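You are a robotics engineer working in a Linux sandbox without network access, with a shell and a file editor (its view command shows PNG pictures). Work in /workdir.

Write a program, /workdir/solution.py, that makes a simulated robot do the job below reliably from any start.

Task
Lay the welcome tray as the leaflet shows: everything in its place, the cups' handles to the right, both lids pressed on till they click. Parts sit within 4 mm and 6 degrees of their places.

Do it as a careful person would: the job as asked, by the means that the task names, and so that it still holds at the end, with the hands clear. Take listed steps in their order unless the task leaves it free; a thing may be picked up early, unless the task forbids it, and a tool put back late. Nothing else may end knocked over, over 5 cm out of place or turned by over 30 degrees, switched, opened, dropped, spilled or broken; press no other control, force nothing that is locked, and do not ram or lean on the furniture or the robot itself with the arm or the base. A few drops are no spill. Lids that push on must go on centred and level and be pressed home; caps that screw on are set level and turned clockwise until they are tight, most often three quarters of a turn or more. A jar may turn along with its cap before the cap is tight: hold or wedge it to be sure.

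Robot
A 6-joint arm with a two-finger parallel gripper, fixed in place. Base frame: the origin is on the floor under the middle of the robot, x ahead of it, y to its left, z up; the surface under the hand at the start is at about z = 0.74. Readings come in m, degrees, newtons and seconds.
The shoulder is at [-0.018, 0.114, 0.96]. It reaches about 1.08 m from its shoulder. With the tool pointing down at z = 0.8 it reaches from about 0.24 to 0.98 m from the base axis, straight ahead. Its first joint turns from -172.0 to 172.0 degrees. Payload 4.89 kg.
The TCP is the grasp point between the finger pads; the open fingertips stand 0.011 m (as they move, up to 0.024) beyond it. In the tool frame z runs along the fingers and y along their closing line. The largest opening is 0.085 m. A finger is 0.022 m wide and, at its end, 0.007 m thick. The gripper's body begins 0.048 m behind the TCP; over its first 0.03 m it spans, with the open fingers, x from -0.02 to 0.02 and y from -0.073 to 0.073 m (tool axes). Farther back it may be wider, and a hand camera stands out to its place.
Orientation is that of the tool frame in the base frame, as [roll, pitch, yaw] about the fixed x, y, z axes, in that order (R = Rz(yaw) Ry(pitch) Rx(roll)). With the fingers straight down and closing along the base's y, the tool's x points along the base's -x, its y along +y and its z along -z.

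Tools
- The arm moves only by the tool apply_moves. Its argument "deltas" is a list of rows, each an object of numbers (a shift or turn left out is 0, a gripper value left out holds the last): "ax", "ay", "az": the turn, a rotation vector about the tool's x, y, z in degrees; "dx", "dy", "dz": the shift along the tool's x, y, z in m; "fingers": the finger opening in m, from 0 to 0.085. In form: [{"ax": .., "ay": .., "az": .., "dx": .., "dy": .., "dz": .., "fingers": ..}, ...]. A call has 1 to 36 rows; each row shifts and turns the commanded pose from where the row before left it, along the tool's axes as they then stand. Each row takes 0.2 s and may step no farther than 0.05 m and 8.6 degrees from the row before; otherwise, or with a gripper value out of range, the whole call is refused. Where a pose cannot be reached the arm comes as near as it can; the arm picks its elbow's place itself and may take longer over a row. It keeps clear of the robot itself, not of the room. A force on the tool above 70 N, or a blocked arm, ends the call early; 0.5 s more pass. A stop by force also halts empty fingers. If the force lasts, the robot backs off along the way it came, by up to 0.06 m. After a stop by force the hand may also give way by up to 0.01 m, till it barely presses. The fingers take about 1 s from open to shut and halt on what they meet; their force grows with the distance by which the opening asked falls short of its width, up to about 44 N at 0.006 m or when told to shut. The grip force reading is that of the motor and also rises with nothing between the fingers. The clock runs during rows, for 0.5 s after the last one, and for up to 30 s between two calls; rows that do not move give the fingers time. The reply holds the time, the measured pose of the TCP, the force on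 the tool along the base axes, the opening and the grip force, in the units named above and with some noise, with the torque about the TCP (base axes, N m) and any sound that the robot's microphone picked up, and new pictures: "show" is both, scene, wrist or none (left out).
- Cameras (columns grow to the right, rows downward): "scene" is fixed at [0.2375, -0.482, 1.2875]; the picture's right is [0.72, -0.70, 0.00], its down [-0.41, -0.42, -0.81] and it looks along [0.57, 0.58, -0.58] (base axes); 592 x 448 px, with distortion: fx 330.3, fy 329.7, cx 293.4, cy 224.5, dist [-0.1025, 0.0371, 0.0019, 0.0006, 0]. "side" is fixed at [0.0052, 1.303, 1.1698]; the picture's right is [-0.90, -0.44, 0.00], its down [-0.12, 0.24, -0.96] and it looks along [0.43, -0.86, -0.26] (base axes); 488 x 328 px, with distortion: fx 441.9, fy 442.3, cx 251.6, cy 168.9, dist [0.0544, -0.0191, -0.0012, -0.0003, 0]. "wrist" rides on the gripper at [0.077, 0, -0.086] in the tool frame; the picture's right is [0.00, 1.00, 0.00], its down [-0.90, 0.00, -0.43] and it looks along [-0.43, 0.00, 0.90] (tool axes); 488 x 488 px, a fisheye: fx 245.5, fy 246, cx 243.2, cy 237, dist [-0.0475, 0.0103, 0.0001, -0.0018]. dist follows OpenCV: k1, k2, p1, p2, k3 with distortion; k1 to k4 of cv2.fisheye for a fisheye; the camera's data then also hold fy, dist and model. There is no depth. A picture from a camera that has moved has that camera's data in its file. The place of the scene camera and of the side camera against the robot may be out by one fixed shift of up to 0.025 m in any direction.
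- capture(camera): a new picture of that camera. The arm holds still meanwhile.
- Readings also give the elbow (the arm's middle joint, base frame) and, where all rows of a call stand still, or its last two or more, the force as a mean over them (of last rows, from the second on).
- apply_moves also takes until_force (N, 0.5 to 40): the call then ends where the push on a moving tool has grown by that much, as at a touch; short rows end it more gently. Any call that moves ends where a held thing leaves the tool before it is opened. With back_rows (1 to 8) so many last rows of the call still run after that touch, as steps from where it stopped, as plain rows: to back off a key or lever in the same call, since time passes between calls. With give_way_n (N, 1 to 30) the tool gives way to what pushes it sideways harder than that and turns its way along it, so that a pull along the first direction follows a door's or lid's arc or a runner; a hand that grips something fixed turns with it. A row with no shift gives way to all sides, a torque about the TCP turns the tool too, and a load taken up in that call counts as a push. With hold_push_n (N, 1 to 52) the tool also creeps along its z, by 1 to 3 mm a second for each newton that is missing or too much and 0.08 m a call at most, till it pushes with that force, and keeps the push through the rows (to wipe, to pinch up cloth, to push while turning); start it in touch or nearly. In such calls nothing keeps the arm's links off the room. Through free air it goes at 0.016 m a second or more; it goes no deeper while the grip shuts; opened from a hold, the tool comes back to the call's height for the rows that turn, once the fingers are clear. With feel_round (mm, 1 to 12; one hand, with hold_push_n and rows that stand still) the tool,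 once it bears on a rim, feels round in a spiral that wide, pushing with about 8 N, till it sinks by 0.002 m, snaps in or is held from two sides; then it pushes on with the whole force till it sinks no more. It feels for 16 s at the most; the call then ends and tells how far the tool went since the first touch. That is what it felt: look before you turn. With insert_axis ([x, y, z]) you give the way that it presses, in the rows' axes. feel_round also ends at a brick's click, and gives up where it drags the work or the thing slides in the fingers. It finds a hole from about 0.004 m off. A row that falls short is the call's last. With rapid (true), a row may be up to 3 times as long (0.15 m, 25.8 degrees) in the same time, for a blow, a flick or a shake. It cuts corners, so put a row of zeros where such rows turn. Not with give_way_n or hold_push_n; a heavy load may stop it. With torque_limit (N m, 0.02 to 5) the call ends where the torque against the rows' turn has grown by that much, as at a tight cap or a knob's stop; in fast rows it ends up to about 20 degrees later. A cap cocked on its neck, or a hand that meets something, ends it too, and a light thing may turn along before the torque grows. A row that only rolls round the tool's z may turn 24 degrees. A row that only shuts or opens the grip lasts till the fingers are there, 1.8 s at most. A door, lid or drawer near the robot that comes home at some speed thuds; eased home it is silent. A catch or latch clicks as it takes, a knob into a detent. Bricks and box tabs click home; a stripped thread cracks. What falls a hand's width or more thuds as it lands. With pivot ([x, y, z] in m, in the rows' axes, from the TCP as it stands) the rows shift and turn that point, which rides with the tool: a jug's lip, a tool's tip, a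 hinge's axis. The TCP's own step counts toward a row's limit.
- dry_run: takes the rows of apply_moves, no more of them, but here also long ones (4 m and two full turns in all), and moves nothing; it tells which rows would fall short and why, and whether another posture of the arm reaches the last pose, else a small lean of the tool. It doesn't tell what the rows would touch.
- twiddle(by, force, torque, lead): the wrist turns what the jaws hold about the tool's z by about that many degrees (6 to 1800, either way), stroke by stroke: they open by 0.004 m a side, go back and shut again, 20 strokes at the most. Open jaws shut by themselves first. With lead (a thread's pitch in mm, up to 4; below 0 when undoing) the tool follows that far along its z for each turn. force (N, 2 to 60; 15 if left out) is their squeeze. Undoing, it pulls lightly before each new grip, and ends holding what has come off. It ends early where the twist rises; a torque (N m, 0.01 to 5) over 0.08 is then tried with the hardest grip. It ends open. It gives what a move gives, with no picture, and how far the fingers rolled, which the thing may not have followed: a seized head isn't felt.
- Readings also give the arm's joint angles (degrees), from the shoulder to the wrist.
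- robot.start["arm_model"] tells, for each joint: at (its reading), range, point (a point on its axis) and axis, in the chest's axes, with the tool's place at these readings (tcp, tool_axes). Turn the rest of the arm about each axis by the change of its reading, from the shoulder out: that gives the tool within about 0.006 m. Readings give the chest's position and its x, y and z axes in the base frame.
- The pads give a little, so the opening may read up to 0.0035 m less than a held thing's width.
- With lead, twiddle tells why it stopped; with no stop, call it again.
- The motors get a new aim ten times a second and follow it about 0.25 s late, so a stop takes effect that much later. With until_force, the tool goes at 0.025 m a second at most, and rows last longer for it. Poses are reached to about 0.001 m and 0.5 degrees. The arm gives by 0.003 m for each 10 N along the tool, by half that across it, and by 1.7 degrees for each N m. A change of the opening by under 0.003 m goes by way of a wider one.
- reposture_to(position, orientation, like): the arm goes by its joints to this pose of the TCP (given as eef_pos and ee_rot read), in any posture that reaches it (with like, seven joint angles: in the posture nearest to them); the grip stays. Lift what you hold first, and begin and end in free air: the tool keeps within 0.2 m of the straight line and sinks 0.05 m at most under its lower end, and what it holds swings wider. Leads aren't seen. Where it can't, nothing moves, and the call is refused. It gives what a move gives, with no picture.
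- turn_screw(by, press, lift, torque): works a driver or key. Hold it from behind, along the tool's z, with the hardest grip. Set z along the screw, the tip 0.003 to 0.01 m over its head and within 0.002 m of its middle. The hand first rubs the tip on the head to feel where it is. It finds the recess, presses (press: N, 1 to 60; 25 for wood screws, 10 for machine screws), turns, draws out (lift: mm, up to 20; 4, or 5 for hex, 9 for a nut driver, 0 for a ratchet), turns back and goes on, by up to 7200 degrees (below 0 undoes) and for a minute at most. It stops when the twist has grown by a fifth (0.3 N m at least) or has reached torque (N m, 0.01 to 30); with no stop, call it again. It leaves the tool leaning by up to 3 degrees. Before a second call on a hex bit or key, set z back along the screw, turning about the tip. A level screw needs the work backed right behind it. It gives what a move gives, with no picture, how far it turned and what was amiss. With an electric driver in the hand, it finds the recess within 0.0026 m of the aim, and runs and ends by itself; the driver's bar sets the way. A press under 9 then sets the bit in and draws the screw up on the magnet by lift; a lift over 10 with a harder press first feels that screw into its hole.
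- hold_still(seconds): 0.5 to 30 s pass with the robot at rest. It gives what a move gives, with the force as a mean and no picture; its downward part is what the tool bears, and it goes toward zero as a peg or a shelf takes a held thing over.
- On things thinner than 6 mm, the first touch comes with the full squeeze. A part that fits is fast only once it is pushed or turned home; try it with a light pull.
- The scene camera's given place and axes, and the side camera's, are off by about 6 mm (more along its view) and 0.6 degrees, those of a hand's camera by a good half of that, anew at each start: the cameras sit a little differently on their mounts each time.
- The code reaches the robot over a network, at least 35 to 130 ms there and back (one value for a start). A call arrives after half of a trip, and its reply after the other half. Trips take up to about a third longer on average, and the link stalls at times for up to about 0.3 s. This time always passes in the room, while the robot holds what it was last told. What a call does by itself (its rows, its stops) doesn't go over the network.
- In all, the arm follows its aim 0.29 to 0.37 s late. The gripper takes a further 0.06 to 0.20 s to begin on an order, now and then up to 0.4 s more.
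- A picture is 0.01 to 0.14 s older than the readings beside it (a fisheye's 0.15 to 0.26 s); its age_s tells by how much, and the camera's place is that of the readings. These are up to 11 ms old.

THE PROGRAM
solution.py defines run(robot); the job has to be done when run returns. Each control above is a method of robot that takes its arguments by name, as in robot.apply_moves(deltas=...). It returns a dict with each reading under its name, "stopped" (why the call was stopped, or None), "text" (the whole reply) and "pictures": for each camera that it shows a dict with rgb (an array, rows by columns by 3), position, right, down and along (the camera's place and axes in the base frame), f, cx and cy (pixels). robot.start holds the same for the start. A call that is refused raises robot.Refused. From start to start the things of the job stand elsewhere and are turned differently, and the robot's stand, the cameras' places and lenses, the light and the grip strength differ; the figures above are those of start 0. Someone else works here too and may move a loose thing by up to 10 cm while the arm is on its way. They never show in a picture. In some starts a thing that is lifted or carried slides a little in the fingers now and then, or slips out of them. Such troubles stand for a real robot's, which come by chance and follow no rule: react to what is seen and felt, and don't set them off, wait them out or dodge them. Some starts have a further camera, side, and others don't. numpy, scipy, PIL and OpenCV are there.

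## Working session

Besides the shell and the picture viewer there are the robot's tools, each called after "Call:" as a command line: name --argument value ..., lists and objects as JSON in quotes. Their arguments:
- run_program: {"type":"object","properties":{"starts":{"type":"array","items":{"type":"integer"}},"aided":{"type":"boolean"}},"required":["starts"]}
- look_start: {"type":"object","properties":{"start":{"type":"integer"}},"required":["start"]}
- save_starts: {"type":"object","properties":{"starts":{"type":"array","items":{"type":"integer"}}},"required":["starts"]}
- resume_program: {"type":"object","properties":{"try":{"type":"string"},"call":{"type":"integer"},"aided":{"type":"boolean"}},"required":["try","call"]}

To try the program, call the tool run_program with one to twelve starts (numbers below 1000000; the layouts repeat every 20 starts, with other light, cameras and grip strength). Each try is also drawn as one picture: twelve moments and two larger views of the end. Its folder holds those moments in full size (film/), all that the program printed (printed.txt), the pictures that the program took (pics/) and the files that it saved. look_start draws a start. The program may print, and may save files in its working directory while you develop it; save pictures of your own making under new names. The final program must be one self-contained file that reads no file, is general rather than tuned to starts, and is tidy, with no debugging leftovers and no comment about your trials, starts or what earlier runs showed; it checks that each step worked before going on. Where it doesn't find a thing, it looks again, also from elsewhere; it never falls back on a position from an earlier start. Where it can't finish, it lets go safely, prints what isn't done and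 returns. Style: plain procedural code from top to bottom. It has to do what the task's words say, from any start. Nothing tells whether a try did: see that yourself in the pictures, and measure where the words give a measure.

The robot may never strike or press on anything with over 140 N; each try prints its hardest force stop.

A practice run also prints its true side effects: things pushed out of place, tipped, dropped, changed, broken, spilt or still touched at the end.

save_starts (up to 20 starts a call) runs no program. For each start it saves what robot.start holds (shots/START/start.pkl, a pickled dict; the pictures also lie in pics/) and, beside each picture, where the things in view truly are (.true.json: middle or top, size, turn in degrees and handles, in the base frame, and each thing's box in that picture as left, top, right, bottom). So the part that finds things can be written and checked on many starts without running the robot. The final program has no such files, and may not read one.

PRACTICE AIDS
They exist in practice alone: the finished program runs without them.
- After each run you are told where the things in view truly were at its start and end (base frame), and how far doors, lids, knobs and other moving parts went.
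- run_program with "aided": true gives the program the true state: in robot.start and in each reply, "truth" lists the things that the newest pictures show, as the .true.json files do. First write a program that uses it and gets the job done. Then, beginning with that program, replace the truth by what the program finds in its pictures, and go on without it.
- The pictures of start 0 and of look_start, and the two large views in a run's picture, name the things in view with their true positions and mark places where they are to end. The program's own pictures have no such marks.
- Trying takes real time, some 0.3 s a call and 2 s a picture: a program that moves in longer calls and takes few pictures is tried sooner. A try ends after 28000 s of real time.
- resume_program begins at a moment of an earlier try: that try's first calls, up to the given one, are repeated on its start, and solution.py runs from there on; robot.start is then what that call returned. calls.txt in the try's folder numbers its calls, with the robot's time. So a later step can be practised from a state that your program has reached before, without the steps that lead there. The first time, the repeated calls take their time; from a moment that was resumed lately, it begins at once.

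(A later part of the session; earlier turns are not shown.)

```bash
cd /workdir; cat src/c_vision.py src/d_find.py
```

```text
# ---------------------------------------------------------------- pictures

# Colours against the table's: middle and spread of log(red / green), log(blue / green), log(brightness).
COLOURS = {
    "mat": [((-0.035, 0.115, -1.2), (0.04, 0.05, 0.35))],
    "walnut": [((0.15, -0.02, -1.1), (0.06, 0.09, 0.4))],
    "wood": [((0.18, -0.24, -0.5), (0.045, 0.07, 0.3))],
    "brown": [((0.19, -0.17, -1.0), (0.05, 0.08, 0.35))],
    "coffee": [((0.2, -0.14, -1.2), (0.07, 0.08, 0.45)), ((0.07, -0.05, -0.8), (0.025, 0.04, 0.35)),
               ((0.33, -0.22, -1.5), (0.05, 0.07, 0.4))],
    "red": [((0.85, 0.0, -0.8), (0.25, 0.08, 0.4))],
    "green": [((-0.5, -0.34, -0.75), (0.17, 0.1, 0.4))],
    "yellow": [((0.15, -1.1, -0.45), (0.06, 0.25, 0.4))],
    "white": [((-0.015, 0.06, -0.2), (0.025, 0.04, 0.25)), ((-0.04, 0.16, 0.1), (0.04, 0.05, 0.25))],
    "blue": [((-0.25, 0.44, -0.3), (0.1, 0.12, 0.3)), ((-0.55, 0.66, -0.5), (0.15, 0.12, 0.3))],
    "teal": [((-0.35, 0.07, -0.65), (0.14, 0.06, 0.35))],
    "glaze": [((-0.08, 0.08, -0.6), (0.04, 0.04, 0.4))],
    "steel": [((-0.045, 0.09, -0.3), (0.025, 0.04, 0.35))]}


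def project(view, points):
    """Pixels of base frame points in the hand's fisheye picture."""
    seen = (points - view["eye"]) @ view["axes"].T
    off = np.hypot(seen[..., 0], seen[..., 1]) + 1e-12
    angle = np.arctan2(off, seen[..., 2])
    k, squared = view["dist"], np.minimum(angle, 1.3) ** 2
    scale = angle * (1 + squared * (k[0] + squared * (k[1] + squared * (k[2] + squared * k[3])))) / off
    return seen[..., :2] * scale[..., None] * view["focal"] + view["centre"]


def pixel_slopes(view, points):
    """Pixels of the points, and their change per m along x, y and z."""
    pixels = project(view, points[:, None] + np.vstack([np.zeros(3), 1e-5 * np.eye(3)]))
    return pixels[:, 0], (pixels[:, 1:] - pixels[:, :1]) / 1e-5


def sample(image, pixels, smooth=cv2.INTER_LINEAR):
    """Values of an image at a two-dimensional array of pixels."""
    return cv2.remap(image, pixels.astype(np.float32), None, smooth)


def mount_view(view, mount):
    """Place the view's camera, given the error of its mount (a pose in the camera's own axes)."""
    camera = view["given"] @ mount
    view["eye"], view["axes"] = camera[:3, 3], camera[:3, :3].T


def make_view(picture, tool, opening, mount):
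    """The hand camera's picture with its place, and a mask of the pixels that the hand leaves free."""
    view = dict(given=tool @ CAMERA, rgb=picture["rgb"].astype(np.float32), dist=picture["dist"], maps={},
                focal=np.array([picture["f"], picture["fy"]]), centre=np.array([picture["cx"], picture["cy"]]))
    mount_view(view, mount)
    height, width = view["rgb"].shape[:2]
    free = np.zeros((height, width), np.uint8)
    cv2.circle(free, (width // 2, height // 2), int(0.47 * min(height, width)), 1, -1)
    for _, pose, half in hand_solids(opening):
        corners = np.stack(np.meshgrid(*[np.linspace(-h, h, 3) for h in half]), -1).reshape(-1, 3)
        outline = cv2.convexHull(np.round(project(view, apply(tool @ pose, corners))).astype(np.int32))
        cv2.fillConvexPoly(free, outline, 0)
    free[int(0.8 * height):] = 0
    view["free"] = cv2.erode(free, np.ones((3, 3))).astype(np.float32)
    return view


def table_colour(views):
    """The commonest bright colour where the table is."""
    spots = np.stack(np.meshgrid(np.arange(0.45, 0.9, 0.01), np.arange(-0.7, 0.7, 0.01), [TABLE]), -1)[:, :, 0]
    colours = []
    for view in views:
        pixels = project(view, spots)
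        colours.append(sample(view["rgb"], pixels)[sample(view["free"], pixels) > 0.99])
    colours = np.vstack(colours)
    colours = colours[colours[:, 1] > np.median(colours[:, 1])]
    warmth = np.log(colours[:, 1] / (colours[:, 2] + 1))
    return np.median(colours[warmth > np.percentile(warmth, 30)], axis=0)


def grain_of(tones):
    """Direction (as a doubled angle) and clearness of the edge at each pixel."""
    level = cv2.GaussianBlur(tones[..., 0], (0, 0), 2.0) + 0.15
    dx, dy = (cv2.Sobel(tones, cv2.CV_32F, *order, scale=1 / 8) / level[..., None] for order in ((1, 0), (0, 1)))
    tensor = np.dstack([(dx * dx - dy * dy).sum(2), 2 * (dx * dy).sum(2), (dx * dx + dy * dy).sum(2)])
    tensor = cv2.GaussianBlur(tensor, (0, 0), 0.7)
    return tensor[..., :2] / (tensor[..., 2:] + 0.025 ** 2)


def doubled(normals):
    return np.c_[normals[:, 0] ** 2 - normals[:, 1] ** 2, 2 * normals[:, 0] * normals[:, 1]]


def develop(view, table):
    """Add the pictures that the searches work on: colour against the table's, and edges."""
    rgb = view["rgb"] / table.astype(np.float32)
    red, green, blue = cv2.split(cv2.GaussianBlur(rgb, (0, 0), 0.6))
    light = (red + green + blue) / 3
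    view["tint"] = np.log(np.dstack([(red + 0.03) / (green + 0.03), (blue + 0.03) / (green + 0.03), light + 0.03]))
    view["tones"] = np.dstack([light, 1.5 * (red - green), 1.5 * (green - blue)])
    view["hue"] = 2 * (red * 1.08 - blue * 0.8)
    view["grain"] = grain_of(view["tones"])
    view["busy"] = np.minimum(1, 4 * cv2.GaussianBlur(np.linalg.norm(view["grain"], axis=2), (0, 0), 6))
    return view


def colour_map(view, colour):
    """How well each pixel fits the colour, from 0 to 1."""
    if colour not in view["maps"]:
        best = 0
        for middle, spread in COLOURS[colour]:
            best = np.maximum(best, 1 / (1 + (((view["tint"] - np.float32(middle)) / np.float32(spread)) ** 2).sum(2) ** 2 / 25))
        view["maps"][colour] = best
    return view["maps"][colour]


# ---------------------------------------------------------------- fitting a shape to its edges

def outline(thing, eye):
    """The thing's edges that face the eye, in the base frame."""
    local_eye = apply(inverse(thing["pose"]), eye)
    edges = [thing["shape"]["edges"]]
    for a, b, radius in thing["shape"]["rods"]:
        axis = unit(b - a)
        towards = local_eye - a - (local_eye - a) @ axis * axis
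        inside = radius / np.linalg.norm(towards)
        for side in (-1, 1) if inside < 0.9 else ():
            out = radius * (inside * unit(towards) + side * np.sqrt(1 - inside ** 2) * np.cross(axis, unit(towards)))
            edges.append(line(a + out, b + out))
    edges = np.vstack(edges)
    edges = moved_edges(thing["pose"], edges[((local_eye - edges[:, :3]) * edges[:, 8:]).sum(1) >= 0])
    return edges[~hidden(solids_of([thing], "hides"), edges[:, :3], eye)]


def in_sight(view, points, others):
    if not len(points):
        return np.zeros(0, bool)
    return (sample(view["free"], project(view, points)[None])[0] > 0.99) & ~hidden(others, points, view["eye"], 0.002)


def blockers(thing, things, view):
    """The solids of other things that may stand between the thing and the eye."""
    others = [other for other in things if other is not thing]
    ray = view["eye"] - thing["pose"][:3, 3]
    places = np.reshape([other["pose"][:3, 3] for other in others], (-1, 3)) - thing["pose"][:3, 3]
    gaps = np.linalg.norm(places - np.clip(places @ ray / (ray @ ray), 0, 1)[:, None] * ray, axis=1)
    return solids_of([other for other, gap in zip(others, gaps) if gap < thing["shape"]["size"] + other["shape"]["size"]])


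def edges_in_view(thing, view, others, most=1000):
    """Points, marks, pixels, pixel slopes and picture normals of the edges that show."""
    edges = outline(thing, view["eye"])
    edges = edges[in_sight(view, edges[:, :3], others)]
    edges = edges[::len(edges) // most + 1]
    pixels, slopes = pixel_slopes(view, edges[:, :3])
    along = unit(np.einsum("ni,nij->nj", edges[:, 3:6], slopes))
    return edges, pixels, slopes, np.c_[along[:, 1], -along[:, 0]]


def edge_misses(thing, view, others, reach):
    """For each edge point: its place, its pixels across the edge per m, the miss in pixels, a weight."""
    edges, pixels, slopes, normals = edges_in_view(thing, view, others)
    if not len(edges):
        return np.zeros((0, 3)), np.zeros((0, 3)), np.zeros(0), np.zeros(0)
    steps = np.arange(-reach - 2, reach + 2.01, 0.25)
    strip = pixels[:, None] + steps[:, None] * normals[:, None]
    along = np.c_[-normals[:, 1], normals[:, 0]][:, None]
    tones, hue = (sum(sample(view[key], strip + k * along, cv2.INTER_CUBIC) for k in (-1, 0, 1)) / 3 for key in ("tones", "hue"))
    rise = np.where(edges[:, 7:8] > 0, np.abs(hue[:, 4:] - hue[:, :-4]), np.linalg.norm(tones[:, 4:] - tones[:, :-4], axis=2))
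    steps = steps[2:-2]
    strength = rise / (tones[..., 0].mean(1, keepdims=True) + 0.15)
    is_peak = np.zeros(rise.shape, bool)
    is_peak[:, 2:-2] = (rise[:, 2:-2] >= rise[:, 1:-3]) & (rise[:, 2:-2] > rise[:, 3:-1])
    merit = is_peak * sample(view["free"], strip)[:, 2:-2] * strength / (strength + 0.08) * np.exp(-0.5 * (steps / reach) ** 2)
    rows, best = np.arange(len(edges)), np.clip(merit.argmax(1), 2, len(steps) - 3)
    before, peak, after = (rise[rows, best + k] for k in (-2, 0, 2))
    miss = steps[best] + np.clip(0.25 * (after - before) / np.maximum(2 * peak - before - after, 1e-6), -0.4, 0.4)
    clear = (merit.max(1) > 0) * strength[rows, best] ** 2 / (strength[rows, best] ** 2 + 0.04 ** 2)
    return edges[:, :3], np.einsum("nij,nj->ni", slopes, normals), miss, clear * edges[:, 6]


def twist_rows(points, slopes, pivot):
    """How the misses change with a twist of the points in the pivot's frame."""
    return np.c_[slopes @ pivot[:3, :3], np.cross(points - pivot[:3, 3], slopes) @ pivot[:3, :3]]


def robust_step(rows, misses, weights, spread, so_far, tolerance):
    """The least squares step that heeds misses within the tolerance and the expected spread."""
    step = np.zeros(rows.shape[1])
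    for _ in range(6):
        heed = weights / (1 + ((misses - rows @ step) / tolerance) ** 2)
        step = np.linalg.solve((rows.T * heed) @ rows + np.diag(spread ** -2.0), (rows.T * heed) @ misses - so_far / spread ** 2)
    return step


def spread_of(x=0.0, y=0.0, z=0.0, about_x=0.0, about_y=0.0, about_z=0.0):
    return np.maximum(np.r_[x, y, z, np.radians([about_x, about_y, about_z])], 1e-7)


def fit(thing, views, things, spread, pivot=None, reaches=(4, 3, 2, 1.5)):
    """Move the thing onto its edges in the views, within the spread about the pivot."""
    pivot = shift(*thing["pose"][:3, 3]) if pivot is None else pivot
    start, twist = thing["pose"], np.zeros(6)
    others = [blockers(thing, things, view) for view in views]
    for reach in reaches:
        found = [edge_misses(thing, view, near, reach) for view, near in zip(views, others)]
        points, slopes, misses, weights = (np.concatenate(column) for column in zip(*found))
        twist += robust_step(twist_rows(points, slopes, pivot), misses, weights, spread, twist, reach / 3)
        thing["pose"] = pivot @ from_twist(twist) @ inverse(pivot) @ start


def fit_on_table(thing, views, things, **options):
    fit(thing, views, things, spread_of(0.02, 0.02, about_z=10 if thing["shape"]["period"] or lying(thing) else 0), **options)


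def lying(thing):
    return abs(thing["pose"][2, 2]) < 0.8


def fit_mount(things, views, mount, reaches):
    """Find the error of the camera's mount together with the things' places on the table."""
    spread = np.r_[spread_of(0.01, 0.01, 0.01, 1, 1, 1), np.tile(spread_of(0.02, 0.02, about_z=5), len(things))]
    for reach in reaches:
        pivots, found = [shift(*thing["pose"][:3, 3]) for thing in things], []
        for view in views:
            for index, (thing, pivot) in enumerate(zip(things, pivots), 1):
                points, slopes, misses, weights = edge_misses(thing, view, blockers(thing, things, view), reach)
                rows = np.zeros((len(points), len(spread)))
                rows[:, :6] = -twist_rows(points, slopes, view["given"] @ mount)
                rows[:, 6 * index:6 * index + 6] = twist_rows(points, slopes, pivot)
                found.append((rows, misses, weights))
        rows, misses, weights = (np.concatenate(column) for column in zip(*found))
        so_far = np.r_[to_twist(mount), np.zeros(6 * len(things))]
        steps = robust_step(rows, misses, weights, spread, so_far, reach / 3).reshape(-1, 6)
        mount = mount @ from_twist(steps[0])
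        for thing, pivot, step in zip(things, pivots, steps[1:]):
            thing["pose"] = pivot @ from_twist(step) @ inverse(pivot) @ thing["pose"]
        for view in views:
            mount_view(view, mount)
    return mount


# ---------------------------------------------------------------- finding things

CERTAIN, LIKELY, PRESENT, ABSENT = 0.66, 0.53, 0.45, 0.3


def middle_of(thing):
    return apply(thing["pose"], thing["shape"]["mark"][1])


def centre_of(thing):
    return apply(thing["pose"], thing["shape"]["hull"].mean(0))


def best_views(views, point, count):
    """The views that show the point largest."""
    shown = [view for view in views if in_sight(view, point[None], [])[0]]
    return sorted(shown, key=lambda view: np.linalg.norm(view["eye"] - point))[:count]


def likeness(thing, views, things, shifts=np.zeros((1, 3)), most=500):
    """How well the views show the thing's edges and colours, from 0 to 1, for each shift of it."""
    edge_sum, edge_count, skin_sum, skin_count = 0.0, 3.0, {}, {}
    for view in views:
        others = blockers(thing, things, view)
        edges, pixels, slopes, normals = edges_in_view(thing, view, others, most)
        if len(edges):
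            grain = sample(view["grain"], pixels + np.tensordot(shifts, slopes, (1, 1))).reshape(len(shifts), -1)
            edge_sum += grain @ (doubled(normals) * edges[:, 6:7]).ravel()
            edge_count += edges[:, 6].sum()
        for colour, points in thing["shape"]["skin"].items():
            points = apply(thing["pose"], points)
            points = points[in_sight(view, points, others) & ~hidden(solids_of([thing], "hides"), points, view["eye"])]
            if len(points):
                pixels, slopes = pixel_slopes(view, points[::2 * len(points) // most + 1])
                fits = sample(colour_map(view, colour), pixels + np.tensordot(shifts, slopes, (1, 1)))
                skin_sum[colour] = skin_sum.get(colour, 0) + fits.sum(1)
                skin_count[colour] = skin_count.get(colour, 0.5) + len(pixels)
    skins = [skin_sum[colour] / skin_count[colour] for colour in skin_sum] or [np.zeros(len(shifts))]
    return np.sqrt(np.maximum(edge_sum / edge_count + 0.05, 0) / 1.05 * np.prod(skins, axis=0) ** (1 / len(skins)))


def likely_spots(colour, height, size, views, middle, span):
    """Where, at that height, the colour and edges come together; the best first."""
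    steps = np.arange(-span, span, 0.004)
    spots = np.stack(np.meshgrid(middle[0] + steps, middle[1] + steps, [height]), -1)[:, :, 0]
    total, weight = 0.0, 0.5
    for view in views:
        pixels = project(view, spots)
        seen = sample(view["free"], pixels) * (0.4 / np.linalg.norm(spots - view["eye"], axis=2)) ** 4
        total, weight = total + seen * sample(colour_map(view, colour) * view["busy"], pixels), weight + seen
    likely = cv2.GaussianBlur(total / weight, (0, 0), size / 0.004)
    peaks = (likely == cv2.dilate(likely, np.ones((5, 5)))) & (likely > 0.04)
    return spots[peaks][np.argsort(-likely[peaks])]


def sweep(kind, spot, views, things):
    """The upright thing, turned and shifted to where it best explains the views round the spot."""
    shape = SHAPES[kind]
    mark = shape["mark"][1] * [1, 1, 0]
    size = np.linalg.norm((shape["hull"] - mark)[:, :2], axis=1).max()
    step, span = np.clip(size / 30, 0.002, 0.005), np.clip(2 * shape["mark"][2], 0.02, 0.07)
    shifts = np.stack(np.meshgrid(*[np.arange(-span, span + step / 2, step)] * 2, [0]), -1).reshape(-1, 3)
    best = -1, None
    for yaw in np.arange(0, max(shape["period"], 1), np.clip(np.degrees(0.006 / size), 4, 12)):
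        thing = new_thing(kind, shift(*spot[:2], TABLE) @ turn(Z, yaw) @ shift(*-mark))
        scores = likeness(thing, views, things, shifts, most=70)
        if scores.max() > best[0]:
            best = scores.max(), shift(*shifts[scores.argmax()]) @ thing["pose"]
    return new_thing(kind, best[1])


def overlaps(thing, things):
    """Whether the thing takes up room that another one has."""
    return np.mean(distance_to(solids_of(things), apply(thing["pose"], thing["shape"]["hull"])) < -0.002) > 0.04


def search(kind, views, things, middle, span):
    """The upright thing of that kind that the views show best round the middle, besides the known things."""
    colour, mark, size = SHAPES[kind]["mark"]
    spots = likely_spots(colour, TABLE + mark[2], size, views, middle, span)
    best = dict(likeness=0.0)
    for spot in spots[distance_to(solids_of(things), spots) > 0.002][:8 if SHAPES[kind]["period"] else 60]:
        near = best_views(views, spot, 3)
        if near and best["likeness"] < CERTAIN:
            thing = sweep(kind, spot, near, things)
            fit_on_table(thing, near, things)
            thing["likeness"] = likeness(thing, near, things)[0]
            if thing["likeness"] > best["likeness"] and not overlaps(thing, things):
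                best = thing
    return best


# ---------------------------------------------------------------- finding a thing that has fallen

CELL, LAYER = 0.003, 0.004


def fuse(views, colours, things, middle, count):
    """Level edges and colours as all the views see them in cells over the table, the known things left out."""
    steps = (np.arange(2 * count) - count + 0.5) * CELL / 2
    layers = []
    for height in TABLE + LAYER * np.arange(30):
        cells = np.stack(np.meshgrid(middle[0] + steps, middle[1] + steps, [height]), -1)[:, :, 0]
        total, weight = 0.0, 0.5
        for view in views:
            pixels = project(view, cells)
            seen = sample(view["free"], pixels)[..., None]
            maps = [grain_of(sample(view["tones"], pixels))] + [sample(colour_map(view, c), pixels) for c in colours]
            total, weight = total + seen * np.dstack(maps), weight + seen
        layer = cv2.resize(total / weight, (count, count), interpolation=cv2.INTER_AREA)
        taken = distance_to(solids_of(things), cells[::2, ::2].reshape(-1, 3)) < 0.0015
        layers.append(layer * ~taken.reshape(count, count, 1))
    return np.ascontiguousarray(np.moveaxis(layers, 3, 0))


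def match(thing, volume, rim):
    """How well the thing, as seen from above, fits the cells at each shift: up, along y and along x."""
    eye, count = shift(*thing["pose"][:2, 3], TABLE + 0.5)[:3, 3], volume.shape[2] - 2 * rim

    def add_up(channel, points, weights):
        total = np.zeros((6, count, count), np.float32)
        cells = np.round((points - [0, 0, TABLE]) / [CELL, CELL, LAYER]).astype(int) + [rim, rim, 0]
        for (x, y, z), weight in zip(cells, weights.astype(np.float32)):
            total += weight * volume[channel, z:z + 6, y:y + count, x:x + count]
        return total

    edges = outline(thing, eye)
    edges = edges[::len(edges) // 50 + 1]
    weights = -doubled(edges[:, 3:5]) * edges[:, 6:7]
    weights /= np.linalg.norm(weights, axis=1).sum()
    score = np.maximum(add_up(0, edges[:, :3], weights[:, 0]) + add_up(1, edges[:, :3], weights[:, 1]), 0)
    skins = [apply(thing["pose"], points) for points in thing["shape"]["skin"].values()]
    skins = [points[~hidden(solids_of([thing], "hides"), points, eye)] for points in skins]
    skins = [(channel, points[::len(points) // 16 + 1]) for channel, points in enumerate(skins, 2) if len(points)]
    for channel, points in skins:
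        score *= add_up(channel, points, np.ones(len(points)) / len(points)) ** (1 / len(skins))
    return score


def on_table(thing, pose):
    """The pose moved up or down till the thing touches the table."""
    return shift(z=TABLE - apply(pose, thing["shape"]["hull"])[:, 2].min()) @ pose


def settle(thing, views, things):
    """Fit the thing at any height and tilt; a pose counts for less the more it floats or sinks in."""
    fit(thing, views, things, spread_of(0.01, 0.01, 0.01, 10, 10, 10), shift(*centre_of(thing)), (6, 4, 3, 2, 1.5))
    gap = distance_to(solids_of(things) + [TABLE_TOP], apply(thing["pose"], thing["shape"]["hull"])).min()
    thing["likeness"] = likeness(thing, views, things)[0] - 15 * np.clip(abs(gap) - 0.003, 0, 0.01)


def search_fallen(thing, views, things, middle, span):
    """The thing in whatever pose the views show it best within the span round the middle."""
    shape = thing["shape"]
    things = [other for other in things if np.linalg.norm(other["pose"][:2, 3] - middle) < 2 * span + other["shape"]["size"]]
    size = np.linalg.norm(shape["hull"] - shape["hull"].mean(0), axis=1).max()
    rim, half = int(size / CELL) + 2, int(span / CELL)
    volume = fuse(views, shape["skin"], things, middle, 2 * (half + rim) + 1)
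    tries = []
    for rest in [np.eye(4)] + shape["falls"]:
        peaks = []
        for yaw in np.arange(0, max(shape["period"], 1) if rest[2, 2] > 0.99 else 360, min(12, np.degrees(0.006 / size))):
            pose = on_table(thing, turn(Z, yaw) @ rest @ shift(*-shape["hull"].mean(0)))
            scores = match(dict(thing, pose=pose), volume, rim)
            z, y, x = np.unravel_index(scores.argmax(), scores.shape)
            peaks.append((scores.max(), shift(*middle + CELL * np.array([x - half, y - half]), LAYER * z) @ pose))
        tries += sorted(peaks, key=lambda peak: -peak[0])[:3]
    best = dict(likeness=0.0)
    for _, pose in sorted(tries, key=lambda peak: -peak[0])[:24]:
        found = dict(thing, pose=pose)
        settle(found, views, things)
        if found["likeness"] > best["likeness"]:
            best = found
    return best
```

```bash
cd /workdir; cat src/e_arm.py src/f_survey.py
```

```text
# ---------------------------------------------------------------- the arm

SHOULDER = np.array([0.06, 0.0, 0.96])
WIDE = 0.085


class Setback(Exception):
    """A step did not go as it should."""


def raised(pose, height):
    return shift(z=height) @ pose


def wrist_of(position, axis):
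    """The wrist's centre, and the sideways and inward directions of the arm there."""
    centre = position - 0.242 * axis
    out = centre - SHOULDER
    swing = np.arctan2(out[1], out[0]) - np.arcsin(min(1.0, 0.1333 / np.hypot(out[0], out[1])))
    side = np.array([-np.sin(swing), np.cos(swing), 0.0])
    return centre, side, unit(np.cross(side, axis))


def roll_of(pose):
    """The angle of the last joint."""
    inward = wrist_of(pose[:3, 3], pose[:3, 2])[2]
    return np.degrees(np.arctan2(-inward @ pose[:3, 1], inward @ pose[:3, 0]))


def reachable(pose, slack=0.0):
    centre, side, inward = wrist_of(pose[:3, 3], pose[:3, 2])
    stretch = np.linalg.norm(centre + 0.0997 * inward - 0.1333 * side - SHOULDER)
    return (0.16 - slack < stretch < 0.797 + slack and np.hypot(*(centre - SHOULDER)[:2]) > 0.21 - slack
            and abs(roll_of(pose)) < 160 + 1000 * slack)


def pose_between(a, b, share):
    """A pose on the straight way from a to b, on which the last joint keeps within its range."""
    position, axis = a[:3, 3] + share * (b - a)[:3, 3], unit(a[:3, 2] + share * (b - a)[:3, 2])
    inward = wrist_of(position, axis)[2]
    pose = shift(*position)
    pose[:3, :3] = np.c_[inward, np.cross(axis, inward), axis]
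    return pose @ turn(Z, (1 - share) * roll_of(a) + share * roll_of(b))


def poses_along(stops, pace):
    """Poses through the stops, at most the pace apart and turned by at most 8 degrees from one to the next."""
    poses = [stops[0]]
    for a, b in zip(stops, stops[1:]):
        count, excess = 0, 2.0
        while excess > 1:
            count = max(count + 1, int(count * excess))
            leg = [a] + [pose_between(a, b, (k + 1) / count) for k in range(count)]
            steps = np.array([to_twist(inverse(p) @ q) for p, q in zip(leg, leg[1:])])
            excess = max(np.linalg.norm(steps[:, :3], axis=1).max() / pace, np.linalg.norm(steps[:, 3:], axis=1).max() / 0.14)
        poses += leg[1:]
    return poses


def take_reading(job, reply):
    job["reading"] = reply
    job["tool"] = shift(*reply["eef_pos"])
    job["tool"][:3, :3] = Rotation.from_euler("xyz", reply["ee_rot"], degrees=True).as_matrix()
    sounds = " ".join(line for line in reply["text"].splitlines() if line.startswith("heard"))
    job["heard"] = job["heard"] or "snap" in sounds or "click" in sounds
    if job["held"]:
        job["held"]["pose"] = job["tool"] @ job["in hand"]
        if reply["opening"] < job["grip"] - 0.003 or "left the tool" in (reply["stopped"] or ""):
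            job["held"]["lost"], job["held"] = True, None
            raise Setback("it slipped out of the fingers")


def send(job, rows, **options):
    """Run the rows; True if they ran to their end."""
    for first in range(0, len(rows), 36):
        take_reading(job, job["robot"].apply_moves(deltas=rows[first:first + 36], **options))
        if job["reading"]["stopped"]:
            return False
    return True


def move(job, stops, pace=0.04, **options):
    """Take the tool through the stops; True if nothing stopped it."""
    poses = poses_along([job["tool"]] + stops, pace)
    steps = [to_twist(inverse(a) @ b) for a, b in zip(poses, poses[1:])]
    rows = [dict(zip(("dx", "dy", "dz", "ax", "ay", "az"), np.r_[step[:3], np.degrees(step[3:])].tolist())) for step in steps]
    return send(job, rows, **options)


def set_fingers(job, opening):
    send(job, [{"fingers": float(np.clip(opening, 0, WIDE))}, {"dz": 0.0}])


def look(job):
    """A picture from the hand at rest."""
    send(job, [{"dz": 0.0}] * 2, show="wrist")
    view = make_view(job["reading"]["pictures"]["wrist"], job["tool"], job["reading"]["opening"], job["mount"])
    return view if job["table"] is None else develop(view, job["table"])


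# ---------------------------------------------------------------- keeping clear

def obstacles(job, but=()):
    """The solids of the table, of the wall behind the leaflet and of the things."""
    things = [thing for thing in job["things"] if not any(thing is other for other in but)]
    walls = [box(thing["pose"][0, 3] + 0.68, 0, 0, 2, 0.5, 2) for thing in things if thing["kind"] == "leaflet"]
    return solids_of(things) + walls + [box(0, 0, 0, TABLE, 2, 2)]


def clearance(poses, balls, solids):
    """The smallest gap between the solids and the wrist or the balls, which ride with the tool, at the poses."""
    centres, radii = [], []
    for pose in poses:
        centre, side, inward = wrist_of(pose[:3, 3], pose[:3, 2])
        centres += [apply(pose, balls[:, :3]), centre + 0.0997 * inward - np.outer([0, 0.07, 0.14], side)]
        radii += [balls[:, 3], np.full(3, 0.06)]
    centres, radii = np.vstack(centres), np.concatenate(radii)
    low, high = (centres - radii[:, None]).min(0), (centres + radii[:, None]).max(0)
    near = [solid for solid in solids
            if np.linalg.norm(solid[1][:3, 3] - np.clip(solid[1][:3, 3], low, high)) < np.linalg.norm(solid[2]) + 0.03]
    return (distance_to(near, centres) - radii).min()


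def loose_things(job):
    return [thing for thing in job["things"] if thing["shape"]["holds"] and not thing["base"] and thing is not job["held"]]


def haunts(job):
    """Drums that cover wherever the loose things may have been moved to unseen."""
    drums = []
    for thing in loose_things(job):
        top = min(apply(thing["pose"], thing["shape"]["hull"])[:, 2].max(), TABLE + 0.09)
        drums.append((True, shift(*thing["pose"][:2, 3], TABLE), np.array([0.15, 0.15, top - TABLE])))
    return drums


def travel(job, goal):
    """Go up, across and down to the goal by the lowest way that keeps clear of everything."""
    start, held = job["tool"], job["held"]
    balls = hand_balls(job["reading"]["opening"])
    if held:
        hull = apply(job["in hand"], held["shape"]["hull"])
        balls = np.vstack([balls, np.c_[hull, np.zeros(len(hull))]])
    solids = obstacles(job, [held]) + haunts(job)
    lowest = max(min(start[2, 3], goal[2, 3]), 0 if held else TABLE + 0.12)
    ways = [(rise + 0.5 * inward, rise, inward) for rise in np.arange(0, 0.32, 0.01) for inward in (0, 0.1, 0.2, 0.3)]
    for _, rise, inward in sorted(ways):
        ends = [raised(pose, max(0, lowest + rise - pose[2, 3])) for pose in (start, goal)]
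        detour = [shift(-inward) @ pose_between(*ends, 0.5)] if inward else []
        across = poses_along(ends[:1] + detour + ends[1:], 0.02)
        if all(reachable(pose, 0.008) for pose in across) and clearance(across, balls, solids) > 0.015:
            for stops in (ends[:1], detour + ends[1:], [goal]):
                if np.abs(stops[-1] - job["tool"]).max() > 0.004 and not move(job, stops, 0.025 if held else 0.04):
                    raise Setback(job["reading"]["stopped"])
            if np.linalg.norm((job["tool"] - goal)[:3, 3]) > 0.006:
                raise Setback("the arm fell short")
            return
    raise Setback("there is no clear way")


def look_at(job, spot, height, yaw=0.0):
    """A picture of the spot on the table from that height, as steeply as the arm's reach and the room allow."""
    for lean in range(0, 50, 8):
        for facing in (yaw, heading(np.array(spot[:2]) - SHOULDER[:2])):
            eye = shift(*spot[:2], TABLE + height) @ turn(Z, facing) @ shift(-height * np.tan(np.radians(5 + lean)))
            pose = eye @ DOWN @ turn(Y, -lean) @ shift(*-CAMERA[:3, 3])
            if reachable(pose) and clearance([pose], hand_balls(WIDE), obstacles(job)) > 0.02:
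                travel(job, pose)
                return [look(job)]
    return []


# ---------------------------------------------------------------- taking stock

STOCK = (["red pack", "green pack", "yellow pack", "cup", "cup", "coffee canister", "sugar canister"] + 4 * ["milk"]
         + ["rack", "lid", "lid", "divider stand", "spoon stand"])


def find_tray(job):
    """Look along the table till the tray shows; gives the pictures taken."""
    views = []
    for row in ([(0.5, 0.4), (0.5, 0.0), (0.5, -0.4)], [(0.55, -0.75), (0.55, -0.2), (0.55, 0.2), (0.55, 0.75)]):
        for spot in row if job["tool"][1, 3] > 0 else row[::-1]:
            views += look_at(job, spot, 0.39)
        job["table"] = table_colour(views)
        views = [develop(view, job["table"]) for view in views]
        tray = search("tray", views, [], (0.6, 0.0), 0.8)
        if tray["likeness"] > 0.45:
            job["things"].append(tray)
            job["tray"] = tray
            return views
    raise Setback("the tray was not found")


def take_stock(job):
    """Find the tray, the camera's true mount and all the things."""
    views = find_tray(job)
    middle, things = job["tray"]["pose"][:2, 3].copy(), job["things"]
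    for offset, height, yaw in (((0, 0.1), 0.3, -90), ((-0.04, 0), 0.22, 0), ((0, -0.1), 0.3, 90), ((0.05, 0), 0.39, 0)):
        views += look_at(job, middle + offset, height, yaw)
    job["mount"] = fit_mount(things, views, job["mount"], (7, 5, 3, 2, 1.5))
    leaflet = search("leaflet", views, things, middle + (0.33, 0), 0.25)
    if leaflet["likeness"] > 0.4:
        things.append(leaflet)
    missing = list(STOCK)
    for tour in ([(-0.08, -0.4), (0.18, -0.4), (0.18, 0.42), (-0.08, 0.42)],
                 [(-0.15, 0.55), (0.05, 0.3), (0.3, 0.5), (-0.15, 0), (0.3, -0.5), (0.05, -0.3), (-0.15, -0.55)]):
        for offset in tour if missing else []:
            views += look_at(job, middle + offset, 0.33 if leaflet["likeness"] > 0.4 else 0.39)
        for kind in list(missing):
            thing = search(kind, views, things, middle, 0.7)
            if thing["likeness"] > LIKELY:
                things.append(thing)
                missing.remove(kind)
    job["mount"] = fit_mount(things, views, job["mount"], (3, 2, 1.5))
    places = [thing["pose"][:2, 3] for thing in things if thing["kind"] != "leaflet"]
    job["area"] = np.min(places, axis=0), np.max(places, axis=0)
    for stand in list(things):
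        things += [new_thing(stand["kind"].split()[0], stand["pose"] @ slot) for slot in stand["shape"].get("slots", [])]
```

```bash
cd /workdir; cat src/g_handle.py src/h_run.py
```

```text
# ---------------------------------------------------------------- keeping track

NUDGES = np.stack(np.meshgrid(np.arange(-20, 21, 2), np.arange(-20, 21, 2), [0]), -1).reshape(-1, 3) / 1000
SLIDES = np.stack(np.meshgrid(np.arange(-10, 11), [0], np.arange(-4, 17, 2)), -1).reshape(-1, 3) / 1000


def load_of(job, base):
    """The things that have been put on the base, or on those."""
    direct = [thing for thing in job["things"] if thing["base"] is base]
    return direct + [thing for carrier in direct for thing in load_of(job, carrier)]


def carry_along(job, base, before):
    """Let the load follow the base from where that was before."""
    for thing in load_of(job, base):
        thing["pose"] = base["pose"] @ inverse(before) @ thing["pose"]


def shows(view, thing, things):
    """Whether the view should show most of the thing from near by."""
    points = apply(thing["pose"], thing["shape"]["hull"])
    points = points[~hidden(solids_of([thing]), points, view["eye"])]
    return (np.linalg.norm(middle_of(thing) - view["eye"]) < 0.35
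            and in_sight(view, points, blockers(thing, things, view)).mean() > 0.6)


def locate(job, thing, view, gain=-1.0):
    """Fit the thing to the view near where it was, if its likeness grows by the gain; gives the likeness."""
    things, before = job["things"], thing["pose"]
    scores = likeness(thing, [view], things, NUDGES)
    thing["pose"] = shift(*NUDGES[np.argmax(scores - 3 * np.linalg.norm(NUDGES, axis=1))]) @ before
    fit_on_table(thing, [view], things)
    score, unmoved = likeness(thing, [view], things)[0], scores[len(NUDGES) // 2]
    if score < max(PRESENT, unmoved + gain):
        thing["pose"], score = before, unmoved
    return score


def rests_of(thing):
    """The ways in which the thing may have come to rest: standing, lying or leaning, on the table or on the mat."""
    tilted = [turn(Y, tilt) for tilt in ((0, 90, 65, 25) if thing["shape"]["holds"] else (0,))]
    return [raised(pose, floor - apply(pose, thing["shape"]["hull"])[:, 2].min())
            for pose in tilted for floor in (TABLE, TABLE + MAT)]


def find_again(job, thing):
    """Search ever wider round where the thing last was."""
    before, views, gone = thing["pose"], [], [thing] + load_of(job, thing)
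    others = [other for other in job["things"] if not any(other is one for one in gone)]
    for offsets, span in (([(0, 0.06), (0, -0.06)], 0.16), ([(-0.12, -0.2), (0.1, 0), (-0.12, 0.2)], 0.35)):
        for offset in offsets:
            views += look_at(job, before[:2, 3] + offset, 0.27)
        found = search(thing["kind"], rests_of(thing), views, others, before[:2, 3], span, askew=True)
        if found["likeness"] > LIKELY:
            thing["pose"], thing["lost"] = found["pose"], False
            carry_along(job, thing, before)
            return True
    return False


def review(job, view):
    """Bring the places of the loose things up to date; True if one had to be searched for."""
    missed = [thing for thing in loose_things(job)
              if not thing["lost"] and shows(view, thing, job["things"]) and locate(job, thing, view, 0.12) < ABSENT]
    for thing in missed:
        thing["lost"] = not find_again(job, thing)
    return bool(missed)


def follow_tray(job, view):
    """Fit the tray and its load to the view; False if it was gone and has been found elsewhere."""
    tray, before = job["tray"], job["tray"]["pose"]
    fit(tray, [view], job["things"], spread_of(0.002, 0.002, about_z=0.5))
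    carry_along(job, tray, before)
    if likeness(tray, [view], job["things"])[0] > PRESENT:
        return True
    if find_again(job, tray):
        return False
    raise Setback("the tray was not found")


def fit_in_hand(job, view):
    """Find whether and how the held thing has slid between the pads."""
    thing, things, tool = job["held"], job["things"], job["tool"]
    pads, start = tool @ shift(z=fingertip(job["reading"]["opening"]) - 0.006), thing["pose"]
    best, tries = (likeness(thing, [view], things)[0] + 0.03, start), []
    for tilt in range(-18, 19, 3):
        thing["pose"] = pads @ turn(Y, tilt) @ inverse(pads) @ start
        shifts, costs = SLIDES @ tool[:3, :3].T, np.abs(SLIDES) @ [6, 0, 3] + 0.004 * abs(tilt)
        scores = likeness(thing, [view], things, shifts) - costs
        tries.append((scores.max(), tilt, costs[scores.argmax()], shift(*shifts[scores.argmax()]) @ thing["pose"]))
    for _, _, cost, thing["pose"] in sorted(tries)[-3:]:
        fit(thing, [view], things, spread_of(0.001, 0.0003, 0.002, 0.5, 2, 2), pads, (3, 2, 1.5))
        best = max(best, (likeness(thing, [view], things)[0] - cost, thing["pose"]), key=lambda pair: pair[0])
    thing["pose"], job["in hand"] = best[1], inverse(tool) @ best[1]


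# ---------------------------------------------------------------- choosing a grasp

def twins(thing, pose):
    """The poses that are as good as the given one, as the thing looks the same in them."""
    return [pose @ turn(Z, angle) for angle in range(0, 360, thing["shape"]["period"] or 15)]


def grasp_room(tool, width, opening, solids, own):
    """The room that the hand has on its way down to the tool pose and while it shuts; -1 if out of reach."""
    if not all(reachable(raised(tool, height)) for height in (0, 0.1)):
        return -1.0
    way_down = [raised(tool, height) for height in (0, 0.012, 0.03, 0.06, 0.1)]
    return min(clearance(way_down, hand_balls(opening), solids + own), clearance([tool], hand_balls(width), solids))


def grasps_of(thing):
    """Cost, tool pose on the thing and width for each grasp that shuts level; the most upright first."""
    grasps = []
    for rank, (point, bite, width, spins) in enumerate(thing["shape"]["holds"]):
        for spin in spins:
            for lean in range(-72, 73, 8):
                grasp = shift(*point) @ turn(Z, spin) @ DOWN @ turn(Y, lean) @ shift(z=bite - fingertip(width))
                tool = thing["pose"] @ grasp
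                tilts = np.array([angle_between(tool[:3, 2], -Z), abs(lean)])
                failures = sum(np.allclose(grasp, failed) for failed in thing["failed"])
                if tilts.max() < 73 and abs(tool[2, 1]) < 0.35:
                    cost = tilts.sum() / 16 + (tilts.max() / 45) ** 4 + 0.3 * rank + 5 * abs(tool[2, 1]) + 2 * failures
                    grasps.append((cost, grasp, width))
    return sorted(grasps, key=lambda grasp: grasp[0])


def plan_grasp(job, thing, goals):
    """The best grasp that suits both where the thing is and one of the goals, or None."""
    solids, own = obstacles(job, [thing] + load_of(job, thing)), solids_of([thing])
    best, at_goal = dict(cost=np.inf), {}
    for least_cost, grasp, width in grasps_of(thing):
        if least_cost >= best["cost"]:
            break
        tool = thing["pose"] @ grasp
        room, opening = max((grasp_room(tool, width, width + gap, solids, own), width + gap) for gap in (0.009, 0.016))
        for goal in goals if room > 0.001 else []:
            key = tuple(np.round((goal @ grasp).ravel(), 4))
            if key not in at_goal:
                at_goal[key] = grasp_room(goal @ grasp, width, width + 0.009, solids, solids_of([dict(thing, pose=goal)]))
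            rolls = np.array([roll_of(tool), roll_of(goal @ grasp)]) / 180
            cost = least_cost + rolls @ rolls + sum(max(0, 0.0045 - gap) / 0.002 for gap in (room, at_goal[key]))
            if at_goal[key] > 0.001 and cost < best["cost"]:
                best = dict(cost=cost, grasp=grasp, goal=goal, width=width, opening=opening)
    return best if "grasp" in best else None


def free_spots(job, thing):
    """Upright poses for the thing on bare table, within the area that the things stood on; the best first."""
    (near, right), (far, left) = job["area"]
    spots = np.stack(np.meshgrid(np.arange(near, far, 0.02), np.arange(right, left, 0.02), [TABLE]), -1).reshape(-1, 3)
    size = np.linalg.norm(thing["shape"]["hull"][:, :2], axis=1).max()
    room = distance_to(solids_of([other for other in job["things"] if other is not thing]), spots) - size
    reach = np.linalg.norm(spots - SHOULDER, axis=1)
    cost = np.linalg.norm(spots - thing["pose"][:3, 3], axis=1) + 2 * np.abs(reach - 0.62) - 4 * np.minimum(room, 0.08)
    return [shift(*spot) @ turn(Z, yaw) for spot in spots[room > 0.02][np.argsort(cost[room > 0.02])][:12:4]
            for yaw in range(0, 360, 45)]


# ---------------------------------------------------------------- picking and placing

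def lookout(tool, width):
    """Where the hand stands to see what is under the tool pose; beside it for a thin thing."""
    return raised(tool, max(0.06, TABLE + 0.125 - tool[2, 3])) @ shift(y=0.035 if width < 0.01 else 0)


def pick(job, thing, plan):
    """Look at the thing closely, go down on it and take it."""
    planned = thing["pose"] @ plan["grasp"]
    travel(job, lookout(planned, plan["width"]))
    set_fingers(job, plan["opening"])
    view, places = look(job), [other["pose"] for other in job["things"]]
    thing["lost"] = locate(job, thing, view) < PRESENT
    if thing["lost"] or review(job, view):
        raise Setback("something has been moved")
    if max(np.linalg.norm((other["pose"] - pose)[:3, 3]) for other, pose in zip(job["things"], places)) > 0.005:
        raise Setback("something has shifted")
    tool = thing["pose"] @ plan["grasp"]
    move(job, [raised(tool, job["tool"][2, 3] - tool[2, 3])], 0.02)
    reached = all(move(job, [raised(tool, height)], 0.01, until_force=5) for height in (0.006, 0))
    if reached:
        set_fingers(job, plan["width"] - (0.0045 if thing["kind"] == "milk" or "pack" in thing["kind"] else 0.008))
    if not reached or abs(job["reading"]["opening"] - plan["width"]) > 0.0025:
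        thing["failed"].append(plan["grasp"])
        raise Setback("the fingers missed it" if reached else "the hand touched something")
    across = shift(*thing["pose"][:3, 3]) @ turn(Z, heading(tool[:3, 1]))
    fit(thing, [look(job)], job["things"], spread_of(0.002, 0.0004, about_z=3 if thing["shape"]["period"] else 0), across)
    thing["home"], thing["base"] = thing["pose"], None
    job["held"], job["in hand"], job["grip"] = thing, inverse(job["tool"]) @ thing["pose"], job["reading"]["opening"]


def let_go(job):
    """Open the fingers a little and go straight up."""
    job["held"] = None
    set_fingers(job, job["reading"]["opening"] + 0.009)
    move(job, [raised(job["tool"], max(0.0, TABLE + 0.135 - job["tool"][2, 3]))], 0.02)


def lower(job, seat, depth):
    """Line up over the seat and go down till the held thing bears."""
    for height in (depth + 0.009, depth + 0.006, depth + 0.003, -0.008):
        if not move(job, [raised(seat, height)], 0.004, until_force=5):
            break


def press_home(job, seat, depth, clicks):
    """Whether the held thing has sunk into its seat; one that clicks is pressed till it does."""
    sunk = job["tool"][2, 3] - seat[2, 3] < min(0.7 * depth, 0.012)
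    if not clicks:
        return sunk
    for force in (20, 35):
        if sunk and (force == 20 or not job["heard"]):
            move(job, [raised(job["tool"], -0.016)], 0.002, until_force=force)
    return job["heard"]


def place(job, goal, depth, base=None):
    """Carry the held thing over the goal, lower it by the depth of the fit and let go; gives the tool's pose there."""
    thing, on_base = job["held"], inverse(base["pose"]) @ goal if base else None
    clicks = bool(base) and thing["kind"] == "lid"
    travel(job, raised(goal @ inverse(job["in hand"]), depth + 0.02))
    for attempt in range(4):
        view = look(job)
        if base and not follow_tray(job, view):
            return place(job, base["pose"] @ on_base, depth, base)
        fit_in_hand(job, view)
        if base and base is not job["tray"]:
            fit(base, [view], job["things"], spread_of(0.001, 0.001, about_z=0.5 if base["shape"]["period"] else 0))
        seat = (base["pose"] @ on_base if base else goal) @ inverse(job["in hand"])
        job["heard"] = False
        lower(job, seat, depth)
        home = press_home(job, seat, depth, clicks)
        if attempt and not home:
            send(job, [{"dz": 0.0}] * 30, hold_push_n=8, feel_round=2 * attempt + 1, insert_axis=(-job["tool"][2, :3]).tolist())
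            home = press_home(job, seat, depth, clicks)
        if home:
            thing["pose"] = seat @ job["in hand"]
            let_go(job)
            return seat
        move(job, [raised(job["tool"], 0.008), raised(seat, depth + 0.016)], 0.01)
    raise Setback("it did not go in")


# ---------------------------------------------------------------- the job

# The leaflet's steps: the part, the thing that it goes on, its place there, and how deep it sinks in.
STEPS = ([("rack", "tray", shift(*RACK_WELL, FLOOR), 0.009)]
         + [("divider", "rack", shift(x, 0, 0.004), 0.032) for x in (-0.025, 0.025)]
         + [(colour + " pack", "rack", shift(x, 0, 0.004), 0.054)
            for colour, x in (("red", -0.05), ("green", 0), ("yellow", 0.05))]
         + [(kind + " canister", "tray", shift(*well, FLOOR), 0.009) for kind, well in zip(("coffee", "sugar"), CANISTER_WELLS)]
         + [("lid", kind + " canister", shift(z=0.052), 0.008) for kind in ("coffee", "sugar")]
         + [("milk", "tray", shift(*well, FLOOR), 0.009) for well in MILK_WELLS]
         + [("cup", "tray", shift(*well, FLOOR), 0.009) for well in CUP_WELLS]
         + [("spoon", "tray", shift(*rest, 0.0215), 0.005) for rest in SPOON_RESTS])


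def in_place(thing, goal):
    """Whether the thing is well within the tolerance of the goal."""
    turned = min(angle_between(thing["pose"][:3, 0], pose[:3, 0]) for pose in twins(thing, goal))
    return np.linalg.norm((thing["pose"] - goal)[:3, 3]) < 0.003 and (turned < 3.5 or not thing["shape"]["period"])


def inspect(job, step):
    """Look closely at the part that has been put in; the step is done if it sits in its place."""
    thing = step["thing"]
    travel(job, step["base"]["pose"] @ step["lookout"])
    view = look(job)
    if not follow_tray(job, view):
        return inspect(job, step)
    thing["lost"] = locate(job, thing, view) < ABSENT
    goal = step["base"]["pose"] @ step["place"]
    step["done"] = not thing["lost"] and in_place(thing, goal)
    thing["base"] = step["base"] if step["done"] else None
    if step["done"]:
        thing["pose"] = min(twins(thing, thing["pose"]), key=lambda pose: np.abs(pose - goal).sum())
        review(job, view)


def choose_part(job, step, steps):
    """The step's own part, else the free one of its kind that is nearest to the robot."""
    free = [thing for thing in loose_things(job)
            if thing["kind"] == step["kind"] and not any(thing is other["thing"] for other in steps)]
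    if step["thing"] is None and not free:
        raise Setback("it was not found")
    return step["thing"] or min(free, key=lambda thing: (thing["lost"], np.linalg.norm(thing["pose"][:3, 3] - SHOULDER)))


def try_step(job, step, steps):
    """Bring the part to its place, or first to a spot from which that can be done."""
    thing = step["thing"] = choose_part(job, step, steps)
    if thing["lost"] and not find_again(job, thing):
        raise Setback("it was not found")
    plan = plan_grasp(job, thing, twins(thing, step["base"]["pose"] @ step["place"]))
    if plan:
        pick(job, thing, plan)
        seat = place(job, plan["goal"], step["depth"], step["base"])
        step["lookout"] = inverse(step["base"]["pose"]) @ lookout(seat, plan["width"])
        inspect(job, step)
        return
    plan = plan_grasp(job, thing, free_spots(job, thing)) if thing["kind"] != "divider" else None
    if not plan:
        raise Setback("there is no room to take hold of it")
    pick(job, thing, plan)
    place(job, plan["goal"], 0.012)


def recover(job, thing):
    """After a setback: put back what is held, get clear, and look round."""
    if job["held"]:
        place(job, job["held"]["home"], 0.012)
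    else:
        let_go(job)
    for view in look_at(job, thing["pose"][:2, 3], 0.27) if thing and not thing["lost"] else []:
        review(job, view)


def do_step(job, step, steps):
    """Try the step a few times, once the thing that it builds on is in place."""
    bases = [job["tray"]] + [other["thing"] for other in steps if other["done"]]
    step["base"] = next((base for base in bases if base["kind"] == step["on"]), None)
    for attempt in range(6):
        if step["done"] or step["base"] is None:
            return
        try:
            try_step(job, step, steps)
        except Setback as setback:
            print(f"{step['kind']}: {setback}")
            try:
                recover(job, step["thing"])
            except Setback:
                if job["held"]:
                    raise


def check_tray(job, steps):
    """Look over the tray, and closely at each part that does not seem to be in its place any more."""
    for view in look_at(job, job["tray"]["pose"][:2, 3], 0.27):
        follow_tray(job, view)
        for step in [step for step in steps if step["done"] and shows(view, step["thing"], job["things"])]:
            there = locate(job, step["thing"], view, 0.05) > ABSENT
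            if not there or not in_place(step["thing"], step["base"]["pose"] @ step["place"]):
                inspect(job, step)


def withdraw(job):
    """Set down whatever is still held, and take the hand up clear of everything."""
    if job["held"]:
        move(job, [raised(job["tool"], TABLE - job["tool"][2, 3])], 0.005, until_force=4)
        let_go(job)
    move(job, [raised(job["tool"], max(0.0, TABLE + 0.2 - job["tool"][2, 3]))])


def run(robot):
    job = dict(robot=robot, things=[], held=None, mount=np.eye(4), table=None, heard=False)
    steps = [dict(kind=kind, on=on, place=pose, depth=depth, thing=None, done=False) for kind, on, pose, depth in STEPS]
    take_reading(job, robot.start)
    try:
        take_stock(job)
        for _ in range(3):
            for step in steps:
                do_step(job, step, steps)
            check_tray(job, steps)
            if all(step["done"] for step in steps):
                break
    except (Setback, robot.Refused) as trouble:
        print(f"Giving up: {trouble}")
    withdraw(job)
    left = [step["kind"] for step in steps if not step["done"]]
    print("Not done: " + ", ".join(left) if left else "The tray is laid.")
```

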